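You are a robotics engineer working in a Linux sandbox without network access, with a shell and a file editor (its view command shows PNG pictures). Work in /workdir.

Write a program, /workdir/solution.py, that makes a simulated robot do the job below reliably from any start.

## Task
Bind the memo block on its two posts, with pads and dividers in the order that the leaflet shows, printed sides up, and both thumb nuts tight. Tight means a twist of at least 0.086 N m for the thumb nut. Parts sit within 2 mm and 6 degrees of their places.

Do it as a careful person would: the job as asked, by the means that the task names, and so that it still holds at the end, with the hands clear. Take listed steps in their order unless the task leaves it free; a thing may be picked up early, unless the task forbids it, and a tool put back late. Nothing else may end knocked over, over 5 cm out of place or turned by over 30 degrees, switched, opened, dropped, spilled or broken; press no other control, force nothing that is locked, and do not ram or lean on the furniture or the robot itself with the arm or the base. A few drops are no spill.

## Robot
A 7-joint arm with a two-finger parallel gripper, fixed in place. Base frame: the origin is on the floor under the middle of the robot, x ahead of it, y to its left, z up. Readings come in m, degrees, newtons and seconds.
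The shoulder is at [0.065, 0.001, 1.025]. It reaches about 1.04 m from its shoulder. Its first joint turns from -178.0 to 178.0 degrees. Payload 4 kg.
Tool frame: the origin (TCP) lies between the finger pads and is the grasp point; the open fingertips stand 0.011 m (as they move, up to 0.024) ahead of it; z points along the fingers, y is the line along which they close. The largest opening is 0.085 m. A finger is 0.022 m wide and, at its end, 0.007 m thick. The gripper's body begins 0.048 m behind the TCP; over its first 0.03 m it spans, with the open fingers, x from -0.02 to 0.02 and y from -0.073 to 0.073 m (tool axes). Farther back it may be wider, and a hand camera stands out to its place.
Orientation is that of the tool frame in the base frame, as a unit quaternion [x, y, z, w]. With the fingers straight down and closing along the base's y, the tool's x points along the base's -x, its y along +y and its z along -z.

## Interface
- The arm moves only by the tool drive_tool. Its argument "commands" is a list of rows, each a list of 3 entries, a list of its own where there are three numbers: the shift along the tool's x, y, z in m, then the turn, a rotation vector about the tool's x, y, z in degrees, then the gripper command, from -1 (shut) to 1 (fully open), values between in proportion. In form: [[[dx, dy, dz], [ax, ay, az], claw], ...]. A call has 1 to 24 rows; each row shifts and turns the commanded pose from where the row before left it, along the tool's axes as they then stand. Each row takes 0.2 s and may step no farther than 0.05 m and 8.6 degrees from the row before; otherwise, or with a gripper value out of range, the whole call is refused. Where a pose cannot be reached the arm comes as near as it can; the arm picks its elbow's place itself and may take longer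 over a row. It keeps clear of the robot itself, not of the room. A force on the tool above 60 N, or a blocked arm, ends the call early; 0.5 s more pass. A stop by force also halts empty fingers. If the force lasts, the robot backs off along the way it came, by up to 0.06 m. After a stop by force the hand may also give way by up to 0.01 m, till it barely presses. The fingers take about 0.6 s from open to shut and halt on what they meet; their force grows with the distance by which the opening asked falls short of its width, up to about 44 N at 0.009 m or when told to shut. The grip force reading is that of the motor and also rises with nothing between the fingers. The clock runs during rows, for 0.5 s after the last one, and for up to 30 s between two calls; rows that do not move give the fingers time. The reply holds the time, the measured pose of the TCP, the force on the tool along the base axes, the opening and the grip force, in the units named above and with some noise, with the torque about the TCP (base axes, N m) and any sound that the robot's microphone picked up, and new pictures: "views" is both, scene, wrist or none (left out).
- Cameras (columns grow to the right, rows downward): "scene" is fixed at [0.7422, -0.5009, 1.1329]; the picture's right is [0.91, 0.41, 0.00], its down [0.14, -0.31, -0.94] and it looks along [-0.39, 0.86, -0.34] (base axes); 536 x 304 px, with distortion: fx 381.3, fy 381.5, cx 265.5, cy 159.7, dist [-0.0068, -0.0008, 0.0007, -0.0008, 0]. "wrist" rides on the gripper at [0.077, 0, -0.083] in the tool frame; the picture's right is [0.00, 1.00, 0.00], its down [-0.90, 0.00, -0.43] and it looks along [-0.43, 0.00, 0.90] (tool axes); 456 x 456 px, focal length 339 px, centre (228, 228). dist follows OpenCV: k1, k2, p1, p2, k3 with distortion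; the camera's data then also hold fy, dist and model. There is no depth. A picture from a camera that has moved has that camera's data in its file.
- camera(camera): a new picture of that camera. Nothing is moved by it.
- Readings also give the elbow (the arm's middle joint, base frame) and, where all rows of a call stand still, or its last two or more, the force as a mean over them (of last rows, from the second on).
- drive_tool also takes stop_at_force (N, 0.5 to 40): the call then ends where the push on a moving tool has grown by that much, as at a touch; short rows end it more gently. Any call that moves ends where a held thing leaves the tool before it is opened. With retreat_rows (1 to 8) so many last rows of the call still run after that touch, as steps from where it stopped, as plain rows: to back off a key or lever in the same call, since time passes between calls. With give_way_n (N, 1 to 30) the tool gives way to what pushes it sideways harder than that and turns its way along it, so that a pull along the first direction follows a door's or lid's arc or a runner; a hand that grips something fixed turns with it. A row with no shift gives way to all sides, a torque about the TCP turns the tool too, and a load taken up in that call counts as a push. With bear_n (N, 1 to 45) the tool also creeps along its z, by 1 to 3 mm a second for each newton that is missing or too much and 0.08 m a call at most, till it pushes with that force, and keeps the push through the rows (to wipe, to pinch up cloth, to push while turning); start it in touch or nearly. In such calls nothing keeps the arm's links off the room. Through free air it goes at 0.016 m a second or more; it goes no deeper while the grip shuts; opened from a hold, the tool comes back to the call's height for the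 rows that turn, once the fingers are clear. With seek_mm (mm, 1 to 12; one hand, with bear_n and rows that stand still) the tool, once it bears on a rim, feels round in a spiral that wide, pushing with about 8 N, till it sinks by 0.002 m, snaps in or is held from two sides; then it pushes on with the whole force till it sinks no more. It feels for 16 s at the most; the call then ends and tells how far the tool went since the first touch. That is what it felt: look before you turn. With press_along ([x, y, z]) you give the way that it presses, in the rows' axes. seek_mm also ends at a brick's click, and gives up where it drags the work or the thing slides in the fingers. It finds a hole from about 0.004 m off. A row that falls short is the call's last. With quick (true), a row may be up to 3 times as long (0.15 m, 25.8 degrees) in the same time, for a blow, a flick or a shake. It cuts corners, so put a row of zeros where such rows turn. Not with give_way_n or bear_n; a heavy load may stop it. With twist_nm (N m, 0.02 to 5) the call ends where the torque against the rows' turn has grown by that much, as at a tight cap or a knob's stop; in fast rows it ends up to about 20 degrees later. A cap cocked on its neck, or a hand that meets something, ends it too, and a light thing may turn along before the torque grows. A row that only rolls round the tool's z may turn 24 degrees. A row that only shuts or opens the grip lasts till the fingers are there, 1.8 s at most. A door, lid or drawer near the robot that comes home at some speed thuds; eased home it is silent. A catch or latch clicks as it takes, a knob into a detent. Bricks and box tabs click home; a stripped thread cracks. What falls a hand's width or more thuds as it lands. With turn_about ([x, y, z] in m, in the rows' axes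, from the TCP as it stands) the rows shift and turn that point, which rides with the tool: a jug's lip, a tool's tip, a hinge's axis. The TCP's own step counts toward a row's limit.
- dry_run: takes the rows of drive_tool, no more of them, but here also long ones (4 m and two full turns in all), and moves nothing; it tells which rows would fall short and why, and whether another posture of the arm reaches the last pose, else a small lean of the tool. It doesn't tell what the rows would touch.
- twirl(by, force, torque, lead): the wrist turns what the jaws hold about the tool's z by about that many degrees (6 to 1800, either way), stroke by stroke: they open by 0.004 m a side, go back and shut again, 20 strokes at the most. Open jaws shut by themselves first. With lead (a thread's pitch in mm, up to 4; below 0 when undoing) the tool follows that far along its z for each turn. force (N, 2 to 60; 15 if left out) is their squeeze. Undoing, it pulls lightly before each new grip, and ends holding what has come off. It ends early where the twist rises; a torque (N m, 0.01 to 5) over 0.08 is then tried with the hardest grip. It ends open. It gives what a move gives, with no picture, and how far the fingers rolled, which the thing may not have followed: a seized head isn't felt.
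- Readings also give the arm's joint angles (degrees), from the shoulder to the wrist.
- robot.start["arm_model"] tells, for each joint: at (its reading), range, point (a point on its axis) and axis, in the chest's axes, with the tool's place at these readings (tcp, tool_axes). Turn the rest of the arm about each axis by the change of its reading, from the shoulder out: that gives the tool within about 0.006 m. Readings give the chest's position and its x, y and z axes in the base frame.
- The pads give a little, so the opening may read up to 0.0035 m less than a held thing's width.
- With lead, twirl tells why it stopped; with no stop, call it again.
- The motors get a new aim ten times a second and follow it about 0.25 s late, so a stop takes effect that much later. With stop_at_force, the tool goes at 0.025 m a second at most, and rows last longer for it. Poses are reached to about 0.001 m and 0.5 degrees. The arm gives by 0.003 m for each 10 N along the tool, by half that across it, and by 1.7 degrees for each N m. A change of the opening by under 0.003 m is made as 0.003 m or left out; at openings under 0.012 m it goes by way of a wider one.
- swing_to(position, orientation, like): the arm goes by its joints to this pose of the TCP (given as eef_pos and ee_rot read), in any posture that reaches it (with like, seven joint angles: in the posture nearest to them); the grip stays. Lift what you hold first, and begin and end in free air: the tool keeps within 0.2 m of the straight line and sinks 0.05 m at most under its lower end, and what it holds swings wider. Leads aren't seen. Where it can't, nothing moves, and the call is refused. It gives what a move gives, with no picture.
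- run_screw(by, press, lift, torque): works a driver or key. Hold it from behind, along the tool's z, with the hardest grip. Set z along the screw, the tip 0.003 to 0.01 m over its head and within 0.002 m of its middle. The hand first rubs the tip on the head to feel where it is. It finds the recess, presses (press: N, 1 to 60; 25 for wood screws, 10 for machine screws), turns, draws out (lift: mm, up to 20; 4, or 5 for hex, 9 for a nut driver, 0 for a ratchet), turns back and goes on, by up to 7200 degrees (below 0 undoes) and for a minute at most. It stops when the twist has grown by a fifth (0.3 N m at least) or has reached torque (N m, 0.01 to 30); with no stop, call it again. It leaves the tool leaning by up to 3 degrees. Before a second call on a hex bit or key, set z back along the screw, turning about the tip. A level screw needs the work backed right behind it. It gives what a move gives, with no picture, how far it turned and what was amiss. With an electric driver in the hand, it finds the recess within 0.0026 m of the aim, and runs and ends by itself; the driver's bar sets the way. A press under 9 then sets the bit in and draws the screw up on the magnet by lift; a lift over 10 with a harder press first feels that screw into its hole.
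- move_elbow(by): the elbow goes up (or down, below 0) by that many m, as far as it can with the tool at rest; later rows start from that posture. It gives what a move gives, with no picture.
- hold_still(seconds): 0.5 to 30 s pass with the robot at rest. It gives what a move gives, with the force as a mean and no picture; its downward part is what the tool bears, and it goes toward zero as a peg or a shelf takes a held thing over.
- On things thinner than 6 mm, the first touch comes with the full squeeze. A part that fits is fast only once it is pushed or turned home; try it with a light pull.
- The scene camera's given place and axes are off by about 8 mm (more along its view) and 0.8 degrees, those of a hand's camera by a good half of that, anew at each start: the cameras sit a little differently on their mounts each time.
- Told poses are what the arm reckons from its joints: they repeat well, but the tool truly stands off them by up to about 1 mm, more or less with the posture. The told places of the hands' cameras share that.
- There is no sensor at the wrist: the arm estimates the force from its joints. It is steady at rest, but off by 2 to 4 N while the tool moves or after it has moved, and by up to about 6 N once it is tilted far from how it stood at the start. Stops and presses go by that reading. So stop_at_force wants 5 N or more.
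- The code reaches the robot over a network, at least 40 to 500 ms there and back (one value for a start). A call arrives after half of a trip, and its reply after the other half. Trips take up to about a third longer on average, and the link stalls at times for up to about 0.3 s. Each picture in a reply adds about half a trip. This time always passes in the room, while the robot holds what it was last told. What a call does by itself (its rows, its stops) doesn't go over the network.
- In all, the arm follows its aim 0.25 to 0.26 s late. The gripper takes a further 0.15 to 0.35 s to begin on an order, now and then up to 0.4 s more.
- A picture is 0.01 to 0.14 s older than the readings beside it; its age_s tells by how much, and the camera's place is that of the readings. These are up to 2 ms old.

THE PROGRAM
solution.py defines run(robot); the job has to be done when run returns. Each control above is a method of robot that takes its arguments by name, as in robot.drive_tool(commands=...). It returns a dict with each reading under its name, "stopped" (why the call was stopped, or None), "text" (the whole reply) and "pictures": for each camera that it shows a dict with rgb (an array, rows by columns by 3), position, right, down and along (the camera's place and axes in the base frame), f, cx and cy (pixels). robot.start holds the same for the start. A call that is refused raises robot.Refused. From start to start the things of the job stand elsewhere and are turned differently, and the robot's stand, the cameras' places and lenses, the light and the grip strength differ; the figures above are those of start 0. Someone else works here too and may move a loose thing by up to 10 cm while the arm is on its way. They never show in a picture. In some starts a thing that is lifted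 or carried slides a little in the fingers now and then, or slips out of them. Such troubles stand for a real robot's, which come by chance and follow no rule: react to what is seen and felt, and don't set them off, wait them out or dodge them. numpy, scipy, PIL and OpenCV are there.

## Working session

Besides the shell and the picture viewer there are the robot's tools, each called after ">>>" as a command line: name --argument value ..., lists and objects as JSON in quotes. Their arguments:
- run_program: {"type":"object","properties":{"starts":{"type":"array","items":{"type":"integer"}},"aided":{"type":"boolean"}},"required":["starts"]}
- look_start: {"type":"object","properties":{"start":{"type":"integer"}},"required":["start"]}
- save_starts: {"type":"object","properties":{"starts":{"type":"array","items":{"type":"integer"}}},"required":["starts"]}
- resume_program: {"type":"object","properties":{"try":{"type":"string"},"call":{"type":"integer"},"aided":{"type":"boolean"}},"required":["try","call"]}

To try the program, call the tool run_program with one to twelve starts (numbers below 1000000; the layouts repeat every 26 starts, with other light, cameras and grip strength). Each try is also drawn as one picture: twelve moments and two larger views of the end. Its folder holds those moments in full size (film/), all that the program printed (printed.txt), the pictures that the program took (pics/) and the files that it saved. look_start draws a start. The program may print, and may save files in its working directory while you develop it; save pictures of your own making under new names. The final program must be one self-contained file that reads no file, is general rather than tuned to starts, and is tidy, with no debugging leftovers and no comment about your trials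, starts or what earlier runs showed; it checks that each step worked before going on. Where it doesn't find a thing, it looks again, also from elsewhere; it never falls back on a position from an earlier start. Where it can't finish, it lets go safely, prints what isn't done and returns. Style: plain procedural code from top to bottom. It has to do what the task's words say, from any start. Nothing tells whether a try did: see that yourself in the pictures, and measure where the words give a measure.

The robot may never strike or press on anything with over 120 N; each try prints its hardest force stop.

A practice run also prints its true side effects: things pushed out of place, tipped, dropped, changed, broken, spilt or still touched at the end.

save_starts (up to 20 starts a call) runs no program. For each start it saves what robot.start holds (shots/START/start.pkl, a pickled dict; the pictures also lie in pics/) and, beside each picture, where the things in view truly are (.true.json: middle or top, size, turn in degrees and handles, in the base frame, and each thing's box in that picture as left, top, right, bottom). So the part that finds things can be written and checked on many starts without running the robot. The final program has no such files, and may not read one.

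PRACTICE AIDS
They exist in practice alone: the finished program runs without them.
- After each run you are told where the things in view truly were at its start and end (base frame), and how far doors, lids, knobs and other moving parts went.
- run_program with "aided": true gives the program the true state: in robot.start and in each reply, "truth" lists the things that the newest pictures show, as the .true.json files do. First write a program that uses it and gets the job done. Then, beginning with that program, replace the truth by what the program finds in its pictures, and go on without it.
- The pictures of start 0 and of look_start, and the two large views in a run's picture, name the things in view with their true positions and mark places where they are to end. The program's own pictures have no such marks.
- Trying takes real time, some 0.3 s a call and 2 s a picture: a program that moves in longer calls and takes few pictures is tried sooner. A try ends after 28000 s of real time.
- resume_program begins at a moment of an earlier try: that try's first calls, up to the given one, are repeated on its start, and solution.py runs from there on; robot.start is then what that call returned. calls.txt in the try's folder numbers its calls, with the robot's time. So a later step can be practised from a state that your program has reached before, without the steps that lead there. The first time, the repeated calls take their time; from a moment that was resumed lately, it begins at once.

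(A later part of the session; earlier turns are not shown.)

```bash
cd /workdir && cat src/j_plan.py
```

```text
# ---------------------------------------------------------------- keeping clear of things

def slabs_of(job, without=(), coarse=False):
    """The top faces of all that stands on the table, as (pose, half sizes). The fingertips may brush rigid things,
    so these count a little lower than they are, and loose things a little higher."""
    leaflet_top = pose(apply(job.leaflet.pose, (0, 0.15, 0)), turn('z', heading(job.leaflet.pose[:3, 0])))
    slabs = [(job.leaflet.pose @ pose((0, 0, 0.008)), job.leaflet.half + 0.012), (leaflet_top @ pose((0, 0.03, 0.01)), (0.222, 0.04))]
    for board in job.boards:
        slabs.append((shifted(board.pose, -MM * UP), board.half + 1.5 * MM))
        slabs += [(board.pose @ pose((x, y, RAIL_HEIGHT - 0.5 * MM)), (0.004, 0.026)) for x, y in RAILS]
        slabs += [(board.pose @ pose((x, y, RAIL_HEIGHT - 0.5 * MM)), (0.004, 0.004)) for x, y in PINS]
    top = POST_TOP + 0.008 * bool(job.nuts_on)
    slabs.append((job.base.pose @ pose((0, 0, top * coarse)), job.base.half + 3 * MM))
    slabs.append((job.base.pose @ pose((0, -0.002, stack_height(job))), (0.061, 0.031)))
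    slabs += [(job.base.pose @ pose((x, POST_Y, top)), [0.014 if x in job.nuts_on else 0.006] * 2) for x in (-POST_X, POST_X)]
    for thing in job.loose:
        if thing.pose is not None and not any(thing is other for other in without):
            slabs.append((thing.pose @ pose((0, 0, 0.8 * MM)), thing.half + 1.5 * MM))
            if thing.tab is not None:
                slabs.append((thing.pose @ pose((thing.tab, -0.03, 0.8 * MM)), (0.0135, 0.0055)))
    return slabs


def headroom(job, slabs, points):
    """How high each point is above whatever lies under it."""
    room = points[..., 2] - job.table_z + MM
    low, high = points.reshape(-1, 3).min(axis=0), points.reshape(-1, 3).max(axis=0)
    for T, half in slabs:
        if np.linalg.norm((np.clip(T[:3, 3], low, high) - T[:3, 3])[:2]) < np.hypot(*half):
            local = apply(inverse(T), points)
            height = local[..., 2] / T[2, 2]
            over = (abs(local[..., 0] - height * T[2, 0]) < half[0]) & (abs(local[..., 1] - height * T[2, 1]) < half[1])
            room = np.where(over, np.minimum(room, height), room)
    return room


def fingertip_points(*gaps):
    return np.array([(x, side * (gap / 2 + y), tip_ahead(gap)) for gap in gaps for side in (-1, 1)
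                     for x in np.linspace(-0.011, 0.011, 7) for y in (0, 0.007)])


def hand_points(gap):
    """Points on the fingers above their tips, the gripper's body, the camera and the wrist."""
    boxes = finger_boxes(gap)
    boxes = boxes[1:3] + boxes[4:] + [corners_of((-0.02, -0.073, -0.078), (0.02, 0.073, -0.048)),
                                      corners_of((0.04, -0.04, -0.115), (0.1, 0.04, -0.075))]
    edges = [(a + b) / 2 for box in boxes for i, a in enumerate(box) for b in box[i:] if np.sum(a != b) < 2]
    return np.vstack([edges] + [round_rim((0, 0), 0.052, 8, 1)[:, :3] - back * UP for back in np.arange(0.1, 0.36, 0.05)])


def load_points(job):
    """Points on the hand and on what it holds, in the tool's axes."""
    points = [fingertip_points(job.gap), hand_points(job.gap)]
    if job.held is not None:
        face = grid(job.held.half, 0.02 if job.held.half[1] > 0.02 else 0.007).reshape(-1, 3)
        points.append(apply(job.grip, face - job.held.thick * UP))
    return np.vstack(points)


def least_room(job, slabs, poses, points):
    return headroom(job, slabs, np.array([apply(T, points) for T in poses])).min()


def drawn_in(job, T, height, share):
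    """The pose at another height, and this share of the way to an upright pose in the clear middle of the table."""
    middle = SHOULDER + 0.42 * toward(job.bearing)
    lean = Rotation.from_matrix(T[:3, :3] @ fingers_down(yaw_of(T)).T).as_rotvec()
    position = T[:3, 3] + share * (middle - T[:3, 3])
    axes = Rotation.from_rotvec(lean * min(1, max(1 - share, 0.27 / (np.linalg.norm(lean) + 1e-9)))).as_matrix()
    return pose((*position[:2], height), axes @ fingers_down(yaw_of(T)))


def skimming(job, slabs, points, path):
    """The path with its heights changed so that the load is carried low and rises only where it has to."""
    places = np.array([T[:3, 3] for T in path])
    clouds = np.array([apply(T, points) for T in path])
    room = np.minimum(headroom(job, slabs, clouds).min(axis=1) - 0.014, clouds[..., 2].min(axis=1) - job.table_z - CARRY_HEIGHT)
    needs = np.r_[places[0, 2], (places[:, 2] - room)[1:-1], places[-1, 2]]
    apart = np.linalg.norm((clouds[1:] - clouds[:-1])[..., :2], axis=2)[:, -1].clip(0.008).cumsum()
    apart = abs(np.subtract.outer(*[np.r_[0, apart]] * 2))
    heights = (needs - 1.5 * np.maximum(apart - 0.016, 0)).max(axis=1)
    return through(path[0], *(shifted(T, (z - T[2, 3]) * UP) for T, z in zip(path, heights)), path[-1], step=0.018)


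def route(job, start, goal):
    """The shortest low way from start to goal that the arm can follow with the hand and its load clear of everything."""
    slabs, points, loaded = slabs_of(job, coarse=True), load_points(job), job.held is not None
    needed = min(0.012, least_room(job, slabs, (start, goal), points) - MM)
    lowest = min(start[2, 3], goal[2, 3])
    ways = [(rise * (1 + 4 * loaded) + 0.25 * max(shares) + 0.05 * sum(shares), rise, shares)
            for rise in (0, 0.025, 0.05, 0.08, 0.12, 0.18, 0.25)
            for shares in ((0, 0), (0.25, 0.25), (0.5, 0), (0, 0.5), (0.6, 0.6), (1, 0), (0, 1), (1, 1))]
    for _, rise, shares in sorted(ways):
        stops = [drawn_in(job, T, max(T[2, 3], lowest + rise), share) for T, share in zip((start, goal), shares)]
        close = through(start, *stops, goal, step=0.015)
        if loaded and rise == 0:
            close = skimming(job, slabs, points, close)
        if all(reachable(T, 0.006) for T in close[3:]) and least_room(job, slabs, close, points) > needed:
            return close if loaded else through(start, *stops, goal)
    return None


def travel(job, goal, gap=None):
    """Goes to a pose in free air. Where the arm doesn't get there, or its wrist has flipped, it rises and goes by its joints."""
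    job.gap = job.gap if gap is None else gap
    raise_elbow(job)
    path = route(job, job.aim, goal) if job.reading['joint angles'][5] > 0 else None
    if path is not None and follow(job, path):
        if off_aim(job) > 1.5 * MM:
            job.aim = job.tool
            move(job, goal)
        return True
    if job.held is not None and not holding(job):
        return False
    high = job.table_z + 0.27
    move(job, shifted(job.aim, 0.03 * UP), drawn_in(job, job.aim, high, 0.7))
    swing(job, drawn_in(job, goal, high, 0.7))
    path = route(job, job.aim, goal)
    return path is not None and follow(job, path)


def aimed_at(point, axes, distance):
    """The pose from which the camera has the point at that distance, a little above the middle of its picture."""
    sight = axes @ CAMERA_AXES @ unit(np.array([0, -0.17, 1]))
    return pose(point - distance * sight - axes @ CAMERA_AT, axes)


def viewpoint(job, point, distance, aside=0.0):
    """A pose within reach and clear of things from which to look down on the point, or that far to one side of it."""
    slabs, points, near_yaw = slabs_of(job, coarse=True), load_points(job), wrap(yaw_of(job.aim) - bearing(point))
    yaws = sorted((0, -25, 25, -50, 50), key=lambda yaw: abs(yaw - near_yaw))
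    poses = [aimed_at(point, fingers_down(bearing(point) + yaw, lean), distance + further) @ pose((0, aside, 0))
             for further in (0, 0.05, 0.1) for lean in (15, 25, 35, 5, 45) for yaw in yaws]
    return next((T for T in poses if reachable(T, -0.01) and least_room(job, slabs, [T], points) > 0.02), None)


def sighting_pose(job, hover):
    """A low pose near the hover pose from which the camera sees the free posts and the block past what the hand holds."""
    ahead, across = unit(hover[:3, 0] * (1, 1, 0)), unit(hover[:3, 1] * (1, 1, 0))
    (top, place), foot = top_of_block(job), max(stack_height(job), POST_TOP - 0.02)
    posts = np.vstack([corners_of((x - 0.007, POST_Y - 0.007, foot), (x + 0.007, POST_Y + 0.007, POST_TOP)) for x in free_posts(job)])
    marks = [apply(job.base.pose, posts), apply(job.base.pose @ place, top.rim[:, :3])]
    slabs, points = slabs_of(job, coarse=True), load_points(job)
    poses = [shifted(hover, rise * UP + side * across - back * ahead) for rise in (0.004, 0.02, 0.04, 0.07)
             for side in np.arange(-6, 7) * 0.015 for back in (0, 0.02, 0.04, 0.06)]
    for T in sorted(poses, key=lambda T: 4 * T[2, 3] + np.linalg.norm((T - hover)[:2, 3]) + np.linalg.norm((T - job.aim)[:2, 3])):
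        view = Record(**{**vars(job.view), 'tool': T, 'camera': T @ pose(CAMERA_AT, CAMERA_AXES)})
        clear = clear_of(view, held_box(job, view))
        post_share, rim_share = (sample(clear, project(view, spots[None])).mean() for spots in marks)
        if post_share > 0.999 and rim_share > 0.55 and reachable(T) and least_room(job, slabs, [T], points) > 0.005:
            return T
    return None


# ---------------------------------------------------------------- choosing grasps and places

def seat_of(job, thing):
    """Where the thing's top face lies once it is on its posts."""
    if thing.name == 'nut':
        return job.base.pose @ pose((free_posts(job)[0], POST_Y, stack_height(job) + thing.thick))
    return job.base.pose @ pose((0, POST_Y - thing.holes[0, 1], stack_height(job) + thing.thick))


def placing_pose(job, thing, grip):
    """The tool's pose that holds the thing just above its posts, or None if the arm can't take it with this grip."""
    seat = shifted(seat_of(job, thing), (POST_TOP - stack_height(job) + HOVER) * UP)
    if thing.name == 'nut':
        axes = fingers_down(bearing(seat[:3, 3]))
        return pose(seat[:3, 3] - axes @ grip[:3, 3], axes) if angle_between(grip[:3, 2], -UP) < 8 else None
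    poses = [T @ inverse(grip) for T in [seat] + [half_turned(seat)] * (thing.name == 'strip')]
    leaflet, points = slabs_of(job)[:2], hand_points(0.06)
    return min((T for T in poses if reachable(T, -0.01) and abs(roll_of(T)) < MAX_ROLL - 5
                and least_room(job, leaflet, [shifted(T, -0.04 * UP)], points) > 0.005), key=lambda T: abs(roll_of(T)), default=None)


def may_hide_another(job, thing):
    return any(other.pose is None and other.last_seen is not None and np.linalg.norm(other.last_seen - thing.pose[:3, 3]) < 0.07
               for other in job.loose)


def slope_of(thing):
    """How steeply the thing rises across its width, in degrees."""
    return np.degrees(np.arcsin(thing.pose[2, 1]))


def plan_grasps(job, thing, without=(), skew=0.0, roll=0.0):
    """The ways to take the thing across its width. A leaning fingertip bites even on a thin edge.
    Skew and roll turn the fingers from square to the thing's sides, about its normal and about its length."""
    if abs(slope_of(thing) + roll) > STEEPEST_GRASP:
        return []
    is_nut, slabs, square = thing.name == 'nut', slabs_of(job, [thing, *without]), skew == roll == 0
    slant, drop = abs(np.tan(np.radians(skew))), thing.half[1] * abs(np.sin(np.radians(roll)))
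    width = 2 * thing.half[1] * np.hypot(1, slant) + 0.012 * slant
    tips, hand = fingertip_points(width + OPEN_BY, width + OPEN_BY / 2, width), hand_points(width + OPEN_BY)
    wanted, least = (0.0095, 0.005) if is_nut else (0.0055, 0.0013 if square else 0.0005)
    if not is_nut and may_hide_another(job, thing):
        wanted = max(thing.thick - MM, 1.6 * MM)
    shifts = np.array([0.0]) if is_nut else np.arange(-0.048, 0.049, 0.004) * (1 - 0.6 * slant)
    plans = []
    for spin in range(0, 360, 15 if is_nut and not thing.on_side else 180):
        frame = thing.pose @ pose(np.zeros(3), turn('x', roll) @ turn('z', spin + skew))
        for lean in (0, 15, 25, 35, 45) if is_nut else (14, 22, 30, 38, 46, 54):
            axes, up = fingers_down(0, lean), frame[:3, 2]
            bite = axes @ (-0.011, 0, tip_ahead(width))
            first = frame @ pose(-(bite + drop) * UP - (axes @ (0, 0, 0.016) if is_nut else bite + (0.005, 0, 0)) * (1, 0, 0), axes)
            moves = shifts[:, None, None] * thing.pose[:3, 0] - wanted * up
            lack = np.maximum(-headroom(job, slabs, apply(first, tips) + moves).min(axis=1),
                              0.003 - headroom(job, slabs, apply(first, hand) + moves).min(axis=1))
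            for shift, depth in zip(shifts, wanted - np.maximum(lack, 0) * up[2]):
                T = shifted(first, shift * thing.pose[:3, 0] - depth * up)
                middle = shift + 0.002 * frame[:3, 0] @ thing.pose[:3, 0]
                on_tab = thing.tab is not None and abs(middle - thing.tab) < 0.024 + 0.026 * slant
                if depth > least and not on_tab and abs(roll_of(T)) < MAX_ROLL - 12 and reachable(T) and reachable(shifted(T, 0.03 * up)):
                    cost = (abs(shift) / 0.03 + lean / 20 + max(0, wanted - 0.0015 - depth) / MM + (abs(skew) + abs(roll)) / 12
                            + max(0, abs(roll_of(T)) - 125) / 20 + abs(roll_of(T)) / 300)
                    plans.append(Record(tool=T, up=up, width=width, depth=depth, cost=cost,
                                        square=square, spin=spin, lean=lean, shift=shift))
    return plans


def best_grasp(job, thing, to_bind):
    """The best grasp; for a thing that is to go on its posts, one that allows this without setting it down on the way."""
    plans, slope = plan_grasps(job, thing), slope_of(thing)
    if thing.name != 'nut' and (len(thing.failed) > 1 or all(plan.depth < 0.002 for plan in plans)):
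        rolls = np.arange(0, slope * 1.1, np.copysign(4, slope)).tolist() or [0]
        ways = [(skew, -roll) for skew in (0, -12, 12, -20, 20, -28, 28) for roll in rolls]
        plans += [plan for skew, roll in ways[1:] for plan in plan_grasps(job, thing, (), skew, roll)]
    best, level = None, angle_between(thing.pose[:3, 2], UP) < 1
    for plan in sorted(plans, key=lambda plan: plan.cost):
        if best is not None and plan.cost - 3.0 * thing.upside_down > best.cost:
            break
        plan.cost += sum(2.0 for old in thing.failed
                         if old.spin == plan.spin and abs(old.shift - plan.shift) < 0.012 and old.square == plan.square)
        grip, plan.direct = inverse(plan.tool) @ thing.pose, to_bind and plan.square and (level or thing.name != 'nut')
        if thing.upside_down:
            plan.direct = plan.direct and plan.lean > 45 and plan.shift * np.sign(grip[0, 0]) < -0.035
            plan.cost -= 3.0 * plan.direct
        elif plan.direct:
            placing = placing_pose(job, thing, grip)
            plan.direct = placing is not None
            plan.cost += max(0, abs(roll_of(placing)) - 125) / 20 if plan.direct else 0.0
        plan.cost += 4.0 * (to_bind and not plan.direct)
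        best = plan if best is None or plan.cost < best.cost else best
    return best


def lying_on(job, thing, views):
    """The loose things that lie on this one, as their heights and the colours where they overlap show."""
    found = []
    face = apply(thing.pose, grid(thing.half - MM, 0.002).reshape(-1, 3))
    if thing.tab is not None:
        face = np.vstack([face, apply(thing.pose, grid((0.011, 0.003), 0.002).reshape(-1, 3) + (thing.tab, -0.03, 0))])
    for other in job.loose:
        if other is thing or other.pose is None:
            continue
        local = apply(inverse(other.pose), face)
        under = (abs(local[:, :2]) < other.half - MM).all(axis=1)
        if other.name == 'nut':
            under &= np.linalg.norm(local[:, :2], axis=1) < other.half[0] - MM
        if under.sum() > 2:
            alike = set(thing.colours) & set(other.colours)
            tints = [[c for c in t.colours if not (alike and LABELS[c] == 'glare')] for t in (other, thing)]
            theirs, own, _ = mosaic(views, face[None, under], [lambda v, c=c: odds_of(v, c) for c in tints])
            if np.mean(theirs - own) + np.clip(-local[under, 2].mean() / 0.004, -0.7, 0.7) > 0:
                found.append(other)
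    return found


def free_places(job, thing):
    """The poses in which the held thing could lie flat with room for the fingers, the handiest first.
    Where a lost thing was last seen is not free."""
    slabs = slabs_of(job) + [(pose((*other.last_seen[:2], job.table_z + 0.017)), (0.05, 0.05))
                             for other in job.loose if other.pose is None and other.last_seen is not None]
    points = job.points[::2, ::2]
    ground = -headroom(job, slabs, points) + MM
    levels = [job.table_z] + [board.pose[2, 3] for board in job.boards]
    radius, places = np.linalg.norm((points - SHOULDER)[..., :2], axis=2), []
    crowded = cv2.distanceTransform((ground < job.table_z + 0.02).astype(np.uint8), cv2.DIST_L2, 5) * 0.004
    inland = job.inland[::2, ::2]
    cost = (0.5 * np.linalg.norm((points - job.aim[:3, 3])[..., :2], axis=2) + abs(radius - 0.5)
            + 3 * np.maximum(0.08 - np.minimum(crowded, inland), 0) + (radius > 0.67))
    needs, now = Record(name='space', half=np.maximum(thing.half + (0.008, 0.016), 0.03)), heading((job.aim @ job.grip)[:3, 0])
    for yaw in range(0, 180, 15):
        face = stencils(needs, yaw, 0.004, 0.009)[0]
        for level in levels:
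            flat = (abs(ground - level) < 0.2 * MM) & (inland > 0)
            fits = (cv2.filter2D(flat.astype(np.float32), -1, face, borderType=cv2.BORDER_CONSTANT) > 0.9995) & (abs(radius - 0.53) < 0.2)
            places += [(cost[row, column] + abs(wrap(way - now)) / 900, (*points[row, column, :2], level + thing.thick), way)
                       for row, column in np.argwhere(fits[::2, ::2]) * 2 for way in (yaw, yaw + 180)]
    space = grid(needs.half, 0.004)
    for slot in [board.pose @ pose((x, y, RAIL_HEIGHT)) for board in job.boards for x, y in SLOTS if thing.name != 'nut']:
        if headroom(job, slabs, apply(slot, space)).min() > 0:
            at = np.argmin(np.linalg.norm((points - slot[:3, 3])[..., :2], axis=2))
            places += [(cost.flat[at] - 0.1, tuple(slot[:3, 3] + thing.thick * UP), heading(way * slot[:3, 0])) for way in (1, -1)]
    return (pose(position, turn('z', yaw)) for _, position, yaw in sorted(places))


def can_lower_to(job, slabs, T):
    return (reachable(T, -0.01) and reachable(shifted(T, 0.04 * UP)) and abs(roll_of(T)) < 140
            and least_room(job, slabs, [T], hand_points(0.07)) > 0.004)


def parking_pose(job, thing):
    """A pose of the tool that lays the held thing down with the fingertips level, if possible so that the next grasp is a direct one."""
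    unroll = Rotation.align_vectors([job.grip[:3, 2] * (1, 0, 1)], [job.grip[:3, 2]])[0].as_matrix()
    grip, slabs, tried = pose(job.grip[:3, 3], unroll @ job.grip[:3, :3]), slabs_of(job), []
    for place in free_places(job, thing):
        T = place @ inverse(grip)
        if all(abs(T - other)[:3].max() > 0.1 for other in tried) and can_lower_to(job, slabs, T):
            plan = best_grasp(job, Record(**{**vars(thing), 'pose': place, 'failed': []}), True)
            if plan is not None and plan.direct and plan.cost < 4:
                return T
            tried.append(T)
        if len(tried) > 30:
            break
    return next(iter(tried), None)


def toppling_pose(job, thing):
    """A pose of the tool that stands the held sheet on its far end, leaning past upright over a free place, or None."""
    way, slabs = np.sign(job.grip[0, 0]), slabs_of(job)
    foot = pose((way * thing.half[0], 0, 0))
    for place in free_places(job, thing):
        T = place @ inverse(foot) @ pose(np.zeros(3), turn('y', way * TOPPLE)) @ inverse(job.grip @ foot)
        if abs(roll_of(T)) > 60 and can_lower_to(job, slabs, T):
            return T
    return None


def tips_over(place, yaw, lean):
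    """The tool's pose that has the fingertips just clear of the ground, on both sides of a nut at this place."""
    axes = fingers_down(yaw, lean)
    return pose(place[:3, 3] + (0.011 * (abs(axes[2, 0]) - 1) - 0.0005) * UP - tip_ahead(0.022) * axes[:, 2], axes)


def tipping_place(job):
    """A free place for the held nut at which the hand has room to lean back and forth, or None."""
    slabs = slabs_of(job)
    for place in free_places(job, job.held):
        T = place @ inverse(job.grip)
        rocking = [tips_over(place, yaw_of(T), lean) for lean in np.linspace(*NUT_TIPPING, 5)]
        if all(can_lower_to(job, slabs, way) for way in [T, *rocking]):
            return place
    return None


def leans(thing):
    """Whether the thing stands on one long edge and leans against something with the other."""
    return thing.name != 'nut' and bool(abs(slope_of(thing)) > 15)


def sliding_pose(job, thing, slabs, shift, pushing):
    """A pose of the shut fingers from which they can push the thing at its end, or else drag it by its face, or None."""
    points = np.vstack([fingertip_points(0.012), hand_points(0.012)])
    if pushing:
        tip, behind = tip_ahead(0.012) * UP, thing.pose[:3, 3] - (thing.half[0] + 0.02) * unit(shift) - 0.004 * UP
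        spots = [behind + aside * unit(thing.pose[:3, 2] * (1, 1, 0)) for aside in (0, 0.006, 0.012)]
        ways = [fingers_down(heading(shift) + yaw, lean) for lean in (0, 14, 30, 46) for yaw in (90, -90, 0, 180)]
    else:
        tip, face = np.array([-0.011, 0, tip_ahead(0.012)]), apply(thing.pose, grid(thing.half * (0.6, 0.4), 0.01).reshape(-1, 3))
        spots = sorted(face, key=lambda spot: np.linalg.norm(spot - thing.pose[:3, 3] - 0.01 * unit(shift)) + spot[2])
        ways = [fingers_down(bearing(thing.pose[:3, 3]) + yaw, lean) for lean in (14, 30, 46) for yaw in (0, -45, 45, -90, 90)]
    for start in (pose(spot - axes @ tip, axes) for spot in spots for axes in ways):
        path = [shifted(start, 0.03 * UP)] + [shifted(start, share * shift) for share in np.linspace(0, 1, 9)]
        if all(reachable(T) and abs(roll_of(T)) < 140 for T in path) and least_room(job, slabs, path, points) > 1.5 * MM:
            return start
    return None


def free_after(job, thing, without, shift):
    """Whether the thing can be taken once it is slid by this shift. A leaning one drops when nothing holds it up any more."""
    end = shifted(thing.pose, shift)
    flat = pose(end[:3, 3], turn('z', heading(end[:3, 0])))
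    room = headroom(job, slabs_of(job, without), apply(flat, grid(thing.half + 0.005, 0.005))).min()
    if leans(thing) and room > thing.thick:
        end = shifted(flat, (thing.thick + MM - room) * UP)
    return any(plan.depth > 0.002 for plan in plan_grasps(job, Record(**{**vars(thing), 'pose': end}), without))


def open_shifts(job, thing, slabs, inward, spacing):
    """The shifts by which the thing could slide without meeting anything or nearing the table's edge, short and inward ones first."""
    underside = apply(thing.pose, grid(thing.half - 4 * MM, 0.005) - thing.thick * UP)
    room, spots = min(headroom(job, slabs, underside).min(), 0), underside[..., :2] - job.points[0, 0, :2]
    margin = np.clip(sample(job.inland, spots / 0.002).min() - 0.003, 0.002, 0.04)
    ways = [toward(heading(thing.pose[:3, 0]) + angle) for angle in range(0, 360, spacing)]
    ways = sorted((way for way in ways if way @ thing.pose[:3, 2] < 0.15), key=lambda way: -way @ inward)
    return [shift for shift in (length * way for length in (0.03, 0.05, 0.08, 0.12, 0.16) for way in ways)
            if sample(job.inland, (spots + shift[:2]) / 0.002).min() > margin
            and headroom(job, slabs, underside + np.linspace(0.2, 1, 9).reshape(-1, 1, 1, 1) * shift).min() > room - MM]


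def plan_slide(job, thing):
    """A slide that brings a thing to where it can be taken, or else nearer to the middle of the table, or None.
    Fingers slip on a steeply leaning face, so a leaning thing is pushed if there is room; it may veer, so only a bit at a time."""
    inward = SHOULDER + 0.45 * toward(job.bearing) - thing.pose[:3, 3]
    for pushing in [True] * leans(thing) + [False]:
        for without, to_free in (([thing], True), (job.loose, True), ([thing], False)):
            slabs = slabs_of(job, without)
            shifts = open_shifts(job, thing, slabs, inward, 180 if pushing else 15)
            for shift in shifts if to_free else sorted(shifts, key=lambda shift: np.linalg.norm(inward - shift)):
                if not to_free or free_after(job, thing, without, shift):
                    stroke = unit(shift) * min(np.linalg.norm(shift) + 0.01, LONGEST_PUSH if pushing else np.inf)
                    start = sliding_pose(job, thing, slabs, stroke, pushing)
                    if start is not None:
                        return Record(start=start, shift=stroke, pushing=pushing)
    return None
```

```bash
cd /workdir && sed -n 1,300p src/k_steps.py
```

```text
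# ---------------------------------------------------------------- looking around

def look(job):
    """A picture from the hand camera, once the arm has come to rest."""
    drive(job, [job.aim], views='wrist')
    view = job.view = make_view(job.reading['pictures']['wrist'], job.reading['finger_gap'])
    view.camera = nudged(view.told, job.mount)
    job.bias, job.tool = job.bias + (view.tool - job.tool)[:3, 3], view.tool
    if job.green is not None:
        label_view(view, job.green)
    return view


def look_at(job, point, distance=0.21):
    goal = viewpoint(job, point, distance)
    if goal is not None:
        travel(job, goal)
    return look(job)


def high_pose(direction, lean, radius=0.46, height=0.48):
    axes = fingers_down(direction, lean)
    return pose(SHOULDER * [1, 1, 0] + radius * toward(direction) + (TABLE_Z + height) * UP - axes @ CAMERA_AT, axes)


def survey(job, directions=(-40, -20, 0, 20, 40), **placing):
    """Pictures of the whole table from high above it."""
    if bearing(job.aim[:3, 3]) > job.bearing:
        directions = directions[::-1]
    views = []
    for direction in directions:
        goal = high_pose(job.bearing + direction, **{'lean': 40, **placing})
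        (move if job.aim[2, 3] > TABLE_Z + 0.3 else travel)(job, goal)
        views.append(look(job))
    return views


def touch_base(job):
    """The height of the base's top, by a touch with the fingertips, or None if it isn't where it should be."""
    axes, corner = fingers_down(bearing(job.base.pose[:3, 3]) + 30, 14), np.array([-0.011, 0, tip_ahead(0.01)])
    on_top = pose(apply(job.base.pose, (0, -0.012, 0)) - axes @ corner, axes)
    travel(job, shifted(on_top, 0.06 * UP), gap=0.012)
    move(job, shifted(on_top, 0.015 * UP))
    touched = feel(job, -0.023 * UP, 5.0) > 2 * MM
    level = apply(job.tool, corner)[2]
    move(job, shifted(on_top, 0.06 * UP))
    return level if touched and abs(level - TABLE_Z - BASE_HEIGHT) < 0.006 else None


def calibrate_at_base(job, earlier, pairs):
    """Finds the camera's mount and the table's height exactly, from three views of the base and a touch on its top."""
    middle, views = job.base.pose[:3, 3], []
    for yaw in (-110, 0, 110):
        travel(job, pose(middle + 0.11 * UP, fingers_down(bearing(middle) + yaw)))
        views.append(look(job))
    found = [job.base.pose for view in views if find_base(job, [view])]
    level = touch_base(job) if len(found) == 3 and np.ptp(found, axis=0).max() < 0.05 else None
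    if level is None:
        return False
    top = grid(job.base.half, 0.018).reshape(-1, 3)
    pixels = [project(view, apply(fit(job.base, T, [view], (), UNCALIBRATED)[0], top)) for T, view in zip(found, views)]
    level_pairs = [Record(a=views[i], b=views[i - 1], at_a=pixels[i], at_b=pixels[i - 1]) for i in range(3)]
    job.table_z, job.mount = level - BASE_HEIGHT, fit_mount(earlier + views, pairs, level_pairs, level)
    return find_base(job, views)


def take_stock(job, aside):
    """Finds the leaflet, the boards, the base and the loose things, and reads the order. Tells whether that has worked.
    All views are taken that many degrees to one side."""
    move(job, shifted(job.aim, max(TABLE_Z + 0.33 - job.aim[2, 3], 0) * UP), gap=FULL_GAP)
    swing(job, high_pose(job.bearing + np.copysign(40, bearing(job.aim[:3, 3]) - job.bearing), 40))
    views = survey(job, np.arange(-40, 41, 20) + aside)
    move(job, high_pose(job.bearing + aside, 64, radius=0.42))
    views.append(look(job))
    swing(job, high_pose(job.bearing, 20))
    job.green, pairs = table_colour(views[:5]), shared_spots(views)
    job.mount = fit_mount(views, pairs)
    for view in views:
        label_view(view, job.green)
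    if np.degrees(np.linalg.norm(job.mount[3:])) > MOUNT_PLAY or not find_leaflet(job, views, pairs):
        return False
    map_table(job, views[:5])
    if not (find_base(job, views[:5]) and calibrate_at_base(job, views, pairs)):
        return False
    find_leaflet(job, views, pairs)
    map_table(job, views[:5])
    refresh(job, views[:5])
    job.order = read_order(job, views[5]) + ['cover', 'strip']
    return True


def look_for(job, thing):
    """Looks for a thing that has gone from its place: near there, on the memo block, and then all over the table."""
    if thing.last_seen is not None:
        refresh(job, [look_at(job, np.array([*thing.last_seen[:2], job.table_z]), 0.33)])
    if thing.pose is None:
        view = look_at(job, job.base.pose[:3, 3], 0.26)
        for height in np.linspace(stack_height(job), POST_TOP, 3) + thing.thick:
            if thing.pose is None:
                thing.pose = job.base.pose @ pose((0, 0, height))
                refresh(job, [view])
    if thing.pose is None:
        refresh(job, survey(job))
    if thing.pose is None:
        refresh(job, survey(job, (-52, -30, -10, 10, 30, 52), lean=30, radius=0.53, height=0.44))
    return thing.pose is not None


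def held_box(job, view):
    """Boxes around what the hand holds."""
    if job.held is None:
        return []
    (x, y), tab, T = job.held.half + 1.5 * MM, job.held.tab, view.tool @ job.grip
    boxes = [corners_of((-x, -y, -job.held.thick), (x, y, 0))]
    if tab is not None:
        boxes.append(corners_of((tab - 0.014, -y - 0.008, -job.held.thick), (tab + 0.014, -y, 0)))
    return [apply(T, box) for box in boxes]


def look_for_base(job):
    """Looks for the base, which isn't where it was, from higher up and on both sides of what the hand holds."""
    for distance, aside in ((0.3, 0.11), (0.3, -0.11), (0.42, 0.18), (0.42, -0.18)):
        goal = viewpoint(job, job.base.pose[:3, 3], distance, aside)
        if goal is not None and travel(job, goal):
            view = look(job)
            if find_base(job, [view], held_box(job, view)):
                return True
    return False


# ---------------------------------------------------------------- picking up and setting down

def refit_held(job, view, fresh=False):
    """Fits the held thing in the fingers. Tells how far it has shifted there, or None if it isn't seen."""
    thing, expected = job.held, view.tool @ job.grip
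    if thing.on_side:
        return 0.0
    slack = SAGGING if thing.name == 'nut' else IN_FINGERS if job.grasp.square else slack_for(thing, FREE)
    ends = [(-POST_X, 0, 0), (POST_X, 0, 0)] if len(thing.holes) else [(0, 0, 0)]
    start = right_way_round(thing, expected, [view], None) if fresh and thing.name != 'strip' else expected
    before = fit(thing, start, [view], None, FIXED, 0)[1]
    T, share = max((fit(thing, start, [view], None, slack, miss) for miss in (0.002, 0.005, 0.012)), key=lambda entry: entry[1])
    if max(share, before) < (0.75 if thing.name == 'nut' and fresh and not thing.failed else 0.5):
        return None
    if fresh or share > before + 0.04:
        job.grip = inverse(view.tool) @ T
    return np.linalg.norm(apply(view.tool @ job.grip, ends) - apply(start, ends), axis=1).max()


def let_go(job):
    """Opens the fingers, lifts the hand clear, and counts what it held as loose again."""
    thing, place = job.held, job.tool @ job.grip
    kept = holding(job)
    set_gap(job, max(2 * thing.half[1], job.reading['finger_gap']) + OPEN_BY)
    job.held, thing.pose, thing.last_seen = None, place if kept else None, place[:3, 3]
    job.loose = sorted([*job.loose, thing], key=lambda other: (other.name == 'nut', other.name == 'strip'))
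    move(job, shifted(job.aim, 0.012 * UP), shifted(job.aim, max(0.035, job.base.pose[2, 3] + 0.035 - job.aim[2, 3]) * UP), step=0.015)


def set_down(job):
    """Lays the held thing on a free place. A touch well above the ground may be a false one, so the hand then feels on."""
    goal = parking_pose(job, job.held) if holding(job) else None
    if goal is not None and travel(job, shifted(goal, 0.025 * UP)) and holding(job):
        refit_held(job, look(job))
    if holding(job):
        room = least_room(job, slabs_of(job), [job.aim], load_points(job))
        short = feel(job, -(room - 1.5 * MM) * UP)
        if short > 0.008:
            feel(job, -short * UP)
    else:
        print('Lost from the fingers, to be picked up again:', job.held.name)
    let_go(job)


def turn_over(job):
    """Stands the held sheet on its end, tilts it past upright and lets it sink onto its other face."""
    goal = toppling_pose(job, job.held)
    if goal is None or not (travel(job, shifted(goal, 0.02 * UP)) and holding(job)):
        return set_down(job)
    feel(job, -0.02 * UP)
    set_gap(job, 2 * job.held.half[1] + 2 * OPEN_BY)
    turn_face(job.held)
    let_go(job)


def stand_up(job):
    """Tips the held nut from its cap onto its side, and from its side onto its hub. For each quarter turn the fingers
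    take it from the ground leaning back, and put it down leaning forward."""
    nut, place = job.held, tipping_place(job)
    if place is None or not (travel(job, shifted(place @ inverse(job.grip), 0.02 * UP)) and holding(job)):
        return set_down(job)
    feel(job, -0.019 * UP)
    rocking = [tips_over(place, yaw_of(job.aim), lean) for lean in np.linspace(*NUT_TIPPING, 5)]
    for _ in range(1 if nut.on_side else 2):
        set_gap(job, 2 * nut.half[1] + OPEN_BY)
        move(job, *(shifted(T, 0.004 * UP) for T in rocking[::-1] if T[2, 0] < job.aim[2, 0] + 0.01))
        feel(job, (rocking[0] - job.tool)[:3, 3])
        set_gap(job, 2 * nut.half[1] - SQUEEZE_BY)
        move(job, *(shifted(T, 0.006 * UP) for T in rocking))
        feel(job, (rocking[-1] - job.tool)[:3, 3])
    job.grip, nut.on_side = inverse(job.tool) @ place, False
    let_go(job)


def slide_free(job, thing):
    """Slides a thing that can't be taken where it lies to where it can. Tells whether that was tried."""
    plan = plan_slide(job, thing)
    if plan is None or not travel(job, shifted(plan.start, 0.03 * UP), gap=0.012):
        return False
    move(job, shifted(plan.start, 0.01 * UP))
    feel(job, -(0.01 if plan.pushing else 0.014) * UP)
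    if plan.pushing:
        feel(job, plan.shift, 12.0)
    else:
        move(job, shifted(job.aim, plan.shift), step=0.005, bear_n=8.0, press_along=(-job.tool[2, :3]).tolist())
    job.aim, thing.pose, thing.failed = job.tool, shifted(thing.pose, 0.7 * plan.shift), []
    move(job, shifted(job.aim, 0.04 * UP))
    return True


def clear_away(job, thing, depth):
    """Moves a thing that is in the way to a free place. Tells whether it has been moved."""
    taken = depth < 3 and pick_up(job, thing, False, depth + 1)
    if taken:
        set_down(job)
    return taken


def uncover(job, thing, views, depth):
    """Tells whether anything lies on the thing, and if so moves one such thing away."""
    on_top = lying_on(job, thing, views)
    if on_top:
        clear_away(job, on_top[0], depth)
    return bool(on_top)


def unearth(job, thing):
    """Looks for a lost thing. While it isn't seen, the sheets are moved aside, first those nearest to where it last showed."""
    if look_for(job, thing):
        return True
    sheets = [other for other in job.loose if other.pose is not None and other.name not in ('nut', 'strip')]
    for other in sorted(sheets, key=lambda other: 0 if thing.last_seen is None else np.linalg.norm(other.last_seen - thing.last_seen)):
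        thing.last_seen = other.last_seen
        for _ in range(3):
            if thing.pose is not None or other.pose is None or clear_away(job, other, 0):
                break
        refresh(job, [look_at(job, thing.last_seen, 0.3)])
        if thing.pose is not None:
            return True
    thing.ruled_out = []
    return look_for(job, thing)


def pick_up(job, thing, to_bind, depth=0):
    """One try at taking the thing; another thing may have to be moved out of its way instead."""
    before = thing.pose
    views = [look_at(job, before[:3, 3])]
    if thing.name == 'nut' and on_base(job, before):
        find_base(job, views)
    refresh(job, views)
    thing.ruled_out += [before] * (thing.pose is None)
    if thing.pose is None or np.linalg.norm(thing.pose[:3, 3] - before[:3, 3]) > 0.03:
        return False
    if uncover(job, thing, views, depth):
        return False
    check_face(thing, views[0])
    plan, before = best_grasp(job, thing, to_bind), thing.pose
    if plan is None or not plan.square:
        beside = [other for other in job.loose if other is not thing and other.pose is not None
                  and np.linalg.norm(other.pose[:3, 3] - before[:3, 3]) < 0.14 and plan_grasps(job, thing, [other])
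                  and not any(top is thing for top in lying_on(job, other, views))]
        if beside and clear_away(job, beside[0], depth):
            return False
    stuck = plan is None or len(thing.failed) > (2 if plan.square else 0)
    if stuck and slide_free(job, thing) or plan is None or not approach(job, thing, plan):
        return False

    views.append(look(job))
    refresh(job, views[1:])
    if thing.pose is None or np.linalg.norm(thing.pose[:2, 3] - before[:2, 3]) > (0.006 if thing.name == 'nut' else 0.004):
        return False
    thing.pose = thing.pose if thing.on_side else exact_pose(job, thing, before, views)
    if uncover(job, thing, views, depth):
        return False
    if is_mistaken(thing, views):
        thing.pose, thing.ruled_out = None, [*thing.ruled_out, thing.pose]
        return False
    check_face(thing, views[1])
    plan = best_grasp(job, thing, to_bind)
    if plan is None:
        slide_free(job, thing)
    return plan is not None and grasp(job, thing, plan)


def approach(job, thing, plan):
    """Brings the open fingers to just above the grasp. One that the arm can't get to counts as failed."""
    there = travel(job, shifted(plan.tool, 0.03 * plan.up), gap=plan.width + OPEN_BY)
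    thing.failed += [] if there else [plan]
```

```bash
cd /workdir && sed -n 300,540p src/k_steps.py; cat dbg.py resume.py build.sh
```

```text
    thing.failed += [] if there else [plan]
    return there


def grasp(job, thing, plan):
    """Takes the thing as planned and lifts it. Tells whether it is then seen in the fingers."""
    if not approach(job, thing, plan):
        return False
    settle_at(job, shifted(plan.tool, (plan.depth + 0.004) * plan.up))
    short = feel(job, (plan.tool - job.tool)[:3, 3] - min(len(thing.failed), 2) * 0.5 * MM * plan.up)
    job.held, job.grip, job.grasp = thing, inverse(job.tool) @ thing.pose, plan
    job.loose = [other for other in job.loose if other is not thing]
    if thing.name == 'nut' and on_post(job, thing.pose):
        if not take_off(job):
            let_go(job)
        return False
    if short < max(plan.depth - MM, 1.5 * MM):
        set_gap(job, 2 * thing.half[1] - SQUEEZE_BY)
        job.grip = inverse(job.tool) @ thing.pose
        if holding(job):
            lift = job.base.pose[2, 3] + POST_TOP + 0.015 - thing.pose[2, 3] if on_base(job, thing.pose) else 0.0
            move(job, shifted(job.aim, 0.008 * plan.up), shifted(job.aim, 0.008 * plan.up + max(lift, 0.024) * UP), step=0.008)
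    if holding(job) and refit_held(job, look(job), fresh=True) is not None and holding(job):
        return True
    thing.failed.append(plan)
    set_down(job)
    return False


# ---------------------------------------------------------------- binding

def hover_over_posts(job):
    """Brings the held thing to just above its posts, after a look at the base from beside it. Gives that pose, or None."""
    thing = job.held
    for _ in range(4):
        goal = placing_pose(job, thing, job.grip)
        beside = None if goal is None else sighting_pose(job, goal)
        if beside is None or not (travel(job, beside) and holding(job)):
            return None
        view = look(job)
        if refit_held(job, view) is None:
            return None
        if not refit_base(job, view, held_box(job, view)):
            job.base_lost = not (find_base(job, [view], held_box(job, view)) or look_for_base(job))
            if job.base_lost:
                return None
            continue
        for _ in range(3):
            goal = placing_pose(job, thing, job.grip)
            if goal is None or not (move(job, shifted(goal, 0.004 * UP), goal, step=0.018) and holding(job)):
                return None
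            slid = refit_held(job, look(job))
            if slid is None or not holding(job):
                return None
            if slid < 0.7 * MM:
                return placing_pose(job, thing, job.grip)
    return None


def is_seated(job, part):
    """Looks at a part that has been let go on the posts.
    Tells whether it is there, and whether it lies flat (None if glare hides that)."""
    view = look_at(job, job.base.pose[:3, 3] + stack_height(job) * UP, 0.19)
    T, share = fit(job.base, job.base.pose, [view], [box_of(part, seat_of(job, part)), *stack_boxes(job)], LEVEL, 0.004)
    job.base.pose = T if share > 0.5 else job.base.pose
    seat, posts = seat_of(job, part), post_boxes(job)
    flat, flat_share = fit(part, seat, [view], posts, LEVEL, 0.004, with_bores=False)
    starts = [flat, shifted(seat, 0.006 * UP), seat @ pose((0, 0.001, 0.007), turn('x', 15))] * (part.name != 'strip')
    raised, share = max((fit(part, T, [view], posts, FREE, with_bores=False) for T in starts),
                        key=lambda entry: entry[1], default=(seat, 0))
    lies_flat = True if flat_share > max(0.5, share - 0.15) else False if share > 0.7 else None
    part.pose = {True: flat, False: raised, None: seat}[lies_flat]
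    off = np.linalg.norm((apply(part.pose, part.holes) - apply(seat, part.holes))[:, :2], axis=1).max()
    shows = face_share(part, part.pose, [view], part.colours + [LABELS.index('glare')], posts)
    return shows > 0.2 and off < 5 * MM, lies_flat


def press_down(job, part):
    """Presses a part that hangs on the posts down onto the stack, with the shut fingers between the posts, nearer its higher end.
    Tells whether the fingers have come down to where it is to lie."""
    higher = np.sign(part.pose[2, 0] * (part.pose[:3, 0] @ job.base.pose[:3, 0]))
    spot = apply(job.base.pose, (0.015 * higher, POST_Y, stack_height(job) + part.thick))
    yaws = heading(job.base.pose[:3, 0]) + np.array([-90, 90])
    goal = pose(spot + tip_ahead(0) * UP, fingers_down(min(yaws, key=lambda yaw: abs(wrap(yaw - bearing(spot))))))
    above = shifted(goal, (POST_TOP - stack_height(job) + 0.012) * UP)
    if not travel(job, above, gap=0.012):
        return False
    short = feel(job, (goal - above)[:3, 3] - 0.003 * UP, 14.0)
    move(job, above, step=0.02)
    return short < 0.005


def thread_on(job):
    """Lowers the held part over both posts and lets it go. Tells whether it then lies on the stack."""
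    part = job.held
    for _ in range(3):
        hover = hover_over_posts(job)
        if hover is None:
            break
        down = apply(hover, load_points(job))[:, 2].min() - (seat_of(job, part)[2, 3] - part.thick) - MM
        depth = min(HOVER + 0.0045, down)
        sunk = ease_down(job, hover, apply(job.grip, part.holes), depth)
        slid = refit_held(job, look(job))
        if sunk > depth - 1.5 * MM and slid is not None and slid < 2 * MM:
            move(job, shifted(job.aim, -max(down - sunk, 0) * UP), step=0.005, stop_at_force=14.0)
            let_go(job)
            on_posts, lies_flat = is_seated(job, part)
            if on_posts and not lies_flat:
                felt_flat = press_down(job, part)
                on_posts, lies_flat = is_seated(job, part)
                return on_posts and (felt_flat if lies_flat is None else lies_flat)
            return on_posts
        move(job, shifted(hover, 0.01 * UP), step=0.01)
    set_down(job)
    return False


def twirl(job, **how):
    """Turns the nut between the fingers. Tells by how many turns, and whether its twist has stopped that."""
    note(job, job.robot.twirl(lead=np.copysign(THREAD_LEAD, how['by']), **how))
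    job.gap = job.reading['finger_gap']
    return abs(job.reading['fingers rolled']) / 360, 'rose' in (job.reading['stopped'] or '')


def tighten(job):
    """Runs the nut down with the fingertips kept clear of the strip, and tries it with a harder squeeze till it gives no more.
    Tells whether it is all the way down and tight."""
    turns, seated = 0.0, False
    while turns < FULL_TURNS + 2:
        tips = job.base.pose[2, 3] + POST_TOP - min(turns, 2.5) * THREAD_LEAD * MM
        lack = tips + tip_ahead(2 * job.held.half[1]) - job.tool[2, 3]
        if lack > MM:
            settle_at(job, shifted(job.tool, lack * UP))
        stroke = dict(by=60, force=30) if seated or turns > FULL_TURNS else dict(by=1800, force=15)
        rolled, stopped = twirl(job, torque=NUT_TWIST, **stroke)
        if job.gap < 2 * job.held.half[1]:
            return False
        if seated and stopped and rolled < 0.04:
            return turns > FULL_TURNS - 2
        turns += max(rolled, 0.04)
        seated = stopped or seated and turns > FULL_TURNS - 0.4
    return seated


def take_off(job):
    """Undoes a nut that hasn't run down as it should, and lays it aside. Tells whether it is off the post."""
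    width = 2 * job.held.half[1]
    for _ in range(4 * (job.gap > width)):
        twirl(job, by=-1800, force=15)
        if job.reading['stopped']:
            break
    if job.gap > width + 2 * MM and 'nothing' not in (job.reading['stopped'] or ''):
        return False
    job.gap = width + (-SQUEEZE_BY if holding(job) else OPEN_BY)
    move(job, shifted(job.aim, 0.04 * UP), step=0.01)
    set_down(job)
    return True


def start_nut(job):
    """Lowers the held nut onto the free post; if it rests on the post's tip, rubs it round in a small spiral.
    Gives the hover pose once the nut has sunk over the tip, or else None."""
    hover = hover_over_posts(job)
    if hover is None:
        return None
    sunk, middle = ease_down(job, hover, job.grip[None, :3, 3], HOVER + 0.006), job.aim
    over_tip = min(sunk, HOVER) + 1.1 * MM
    for k in range(16):
        if sunk > over_tip:
            break
        drive(job, [shifted(middle, (0.7 + 0.1 * k) * MM * toward(50 * k))])
        sunk = hover[2, 3] - job.tool[2, 3]
    if over_tip < sunk < HOVER + 0.005:
        return hover
    move(job, shifted(hover, 0.01 * UP), step=0.01)
    return None


def screw_on(job):
    """Starts the held nut on the free post and turns it down tight. Tells whether it is on for good."""
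    hover, post = start_nut(job), pose(seat_of(job, job.held)[:3, 3])
    if hover is None:
        set_down(job)
        return False
    follow(job, [post @ pose(np.zeros(3), turn('z', -8 * k)) @ inverse(post) @ job.aim for k in range(1, 13)])
    set_gap(job, 2 * job.held.half[1] + OPEN_BY)
    settle_at(job, pose((*post[:2, 3], job.base.pose[2, 3] + POST_TOP + tip_ahead(2 * job.held.half[1])), hover[:3, :3]))
    if not tighten(job):
        if take_off(job):
            return False
        print('Not done for sure: a nut sits fast on its post, but has not run down as it should.')
    job.held = None
    move(job, shifted(job.aim, 0.04 * UP), step=0.01)
    return True


def bind(job, thing):
    """Puts one part or nut on, with as many tries as it takes within reason."""
    for _ in range(20):
        job.base_lost = job.base_lost and not (find_base(job, [look_at(job, job.base.pose[:3, 3], 0.3)]) or find_base(job, survey(job)))
        if thing.pose is None and not unearth(job, thing):
            return False
        if not pick_up(job, thing, True):
            continue
        if thing.name == 'nut' and (thing.on_side or bore_contrast(job.view.tool @ job.grip, job.view) > 2.2):
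            stand_up(job)
        elif not job.grasp.direct:
            set_down(job)
        elif thing.upside_down:
            turn_over(job)
        elif thing.name == 'nut':
            if screw_on(job):
                job.nuts_on.append(free_posts(job)[0])
                return True
        elif thread_on(job):
            job.loose = [other for other in job.loose if other is not thing]
            job.stack.append(thing)
            thing.shades += [LABELS.index(c) for c in WASHED_OUT if LABELS.index(c) not in thing.shades]
            return True
    return False


def run(robot):
    parts, nuts = make_parts(), [make_nut(), make_nut()]
    job = Record(robot=robot, gap=FULL_GAP, bias=np.zeros(3), mount=np.zeros(6), green=None,
                 table_z=TABLE_Z, bearing=table_bearing(robot.start['pictures']['scene']),
                 loose=[*parts.values(), *nuts], held=None, stack=[], nuts_on=[], base_lost=False,
                 leaflet=make_thing('leaflet', ['white', 'grey'], (0.42, 0.3, 0.001)),
                 base=make_thing('base', ['grey', 'white', 'cream'], (0.1391, 0.0734, BASE_HEIGHT)))
    note(job, robot.start)
    if not any(take_stock(job, aside) for aside in (0, 7, -7, 3)):
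        print('Not done: the leaflet or the base was not found.')
        return
    things = [parts[name] for name in job.order] + nuts
    for done, thing in enumerate(things):
        if not bind(job, thing):
            print('Not done:', ', '.join(rest.name for rest in things[done:]))
            break
    travel(job, high_pose(job.bearing, 20), gap=FULL_GAP)
from lib import *
import json,copy
class Run:
    def __init__(s,d):
        s.d=sorted(glob.glob(f'/workdir/runs/*{d}'))[-1]; s.S=pickle.load(open(s.d+'/snaps.pkl','rb')); s.pics=sorted(glob.glob(s.d+'/pics/*_wrist.png'),key=lambda f:int(os.path.basename(f).split('_')[0]))
        s.pics=[p for p in s.pics if not os.path.basename(p).startswith('000')]
    def job(s,n,tag=''):
        c=[x for x in s.S['snaps'] if x[1]==n and x[0].startswith(tag)] or [x for x in s.S['snaps'] if x[1]<=n and x[0].startswith(tag)][-1:]
        j=Record(**copy.deepcopy(c[0][2]),**s.S['fixed']); h,w=j.on_table.shape
        j.points=np.dstack([*np.meshgrid(np.arange(w)*0.002,np.arange(h)*0.002),np.zeros((h,w))])+s.S['origin']
        j.inland=cv2.distanceTransform(j.on_table,cv2.DIST_L2,5)*np.float32(0.002)
        for t in j.loose+j.stack+([j.held] if j.held else []): vars(t).setdefault('on_side',False); vars(t).setdefault('ruled_out',[])
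        if j.green is not None: j.view=s.view(max(n,1),j)
        return j
    def view(s,n,j):
        f=s.pics[n-1]; p=json.load(open(f[:-4]+'.json')); p=p.get('camera',p) if isinstance(p.get('camera'),dict) else p; p['rgb']=cv2.imread(f)[...,::-1]
        g=s.S['gaps'][n-1] if 'gaps' in s.S else (2*j.held.half[1] if j.held else j.gap)
        v=make_view(p,g); v.camera=nudged(v.told,j.mount); label_view(v,j.green); return v
def get(j,name): return [t for t in j.loose+j.stack+([j.held] if j.held else []) if t.name==name][0]
def dots(im,uv,c,k=1,r=5):
    for q in uv: cv2.circle(im,tuple(np.round(((q+.5)*k-.5)*8).astype(int).clip(-9999,99999).tolist()),r,c,-1,cv2.LINE_AA,3)
def overlay(v,things,hiders=(),k=1,matches=True):
    im=cv2.resize(bgr(v),None,fx=k,fy=k,interpolation=cv2.INTER_CUBIC); cl=clear_of(v,hiders)
    if len(hiders): im[cv2.resize(cl,None,fx=k,fy=k)<0.5]//=2
    for p,T in things:
        if T is None: continue
        dots(im,project(v,apply(T,np.vstack([p.rim,p.bores])[:,:3])),(0,255,255),k,4)
        if matches:
            m=edge_matches(p,T,v,odds_of(v,p.colours),cl,3,True); uv=project(v,apply(T,m.points)); e=m.target-np.sum(uv*m.across,1)
            q=uv+m.across*e[:,None]; dots(im,q[abs(e)<1.2],(0,255,0),k,7); dots(im,q[abs(e)>=1.2],(0,0,255),k,7)
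    return im
def scene(v,j,k=1): return overlay(v,[(t,t.pose) for t in j.loose],k=k,matches=False)
"""python3 resume.py RUN VIEW [TAG] [MAXTHINGS] [extra.py]: solution.py := program that goes on from that view of that run (dev only)"""
from dbg import *
import base64,zlib,subprocess
d,n=sys.argv[1],int(sys.argv[2]); tag=sys.argv[3] if len(sys.argv)>3 else ''; k=int(sys.argv[4]) if len(sys.argv)>4 else 99
r=Run(d); j=r.job(n,tag); del j.view; del j.points
for t in j.loose+j.stack+[j.held]*(j.held is not None):
    f=make_parts().get(t.name) or make_nut(); t.colours=f.colours
    for a,b in vars(f).items(): vars(t).setdefault(a,b)
subprocess.run('./build.sh'); blob=base64.b64encode(zlib.compress(pickle.dumps((j,r.S['origin'])))).decode()
open('solution.py','a').write(f'''
def _run(robot):
    import base64,zlib
    job,origin=_pk.loads(zlib.decompress(base64.b64decode({blob!r})))
    h,w=job.on_table.shape; job.points=np.dstack([*np.meshgrid(np.arange(w)*0.002,np.arange(h)*0.002),np.zeros((h,w))])+origin
    job.robot=robot; note(job,robot.start); _J[0]=job; look(job)
    if 'before' in globals(): before(job)
    if job.held is not None: set_down(job)
    things=[t for n in job.order+['nut'] for t in job.loose if t.name==n]
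    for t in things[:{k}]:
        if not bind(job,t): print('NOT DONE',t.name); break
    travel(job, high_pose(job.bearing, 20), gap=FULL_GAP)
'''+(open(sys.argv[5]).read() if len(sys.argv)>5 else ''))
if 'clocks' in r.S: print(os.path.basename(r.d),'call',min((l.split() for l in open(r.d+'/calls.txt')),key=lambda l:abs(float(l[1])-r.S['clocks'][n-1])))
#!/bin/sh
cd /workdir; cat src/[a-s]_*.py > solution.py; [ "$1" = final ] || cat src/z_debug.py >> solution.py; python3 -m py_compile solution.py
```

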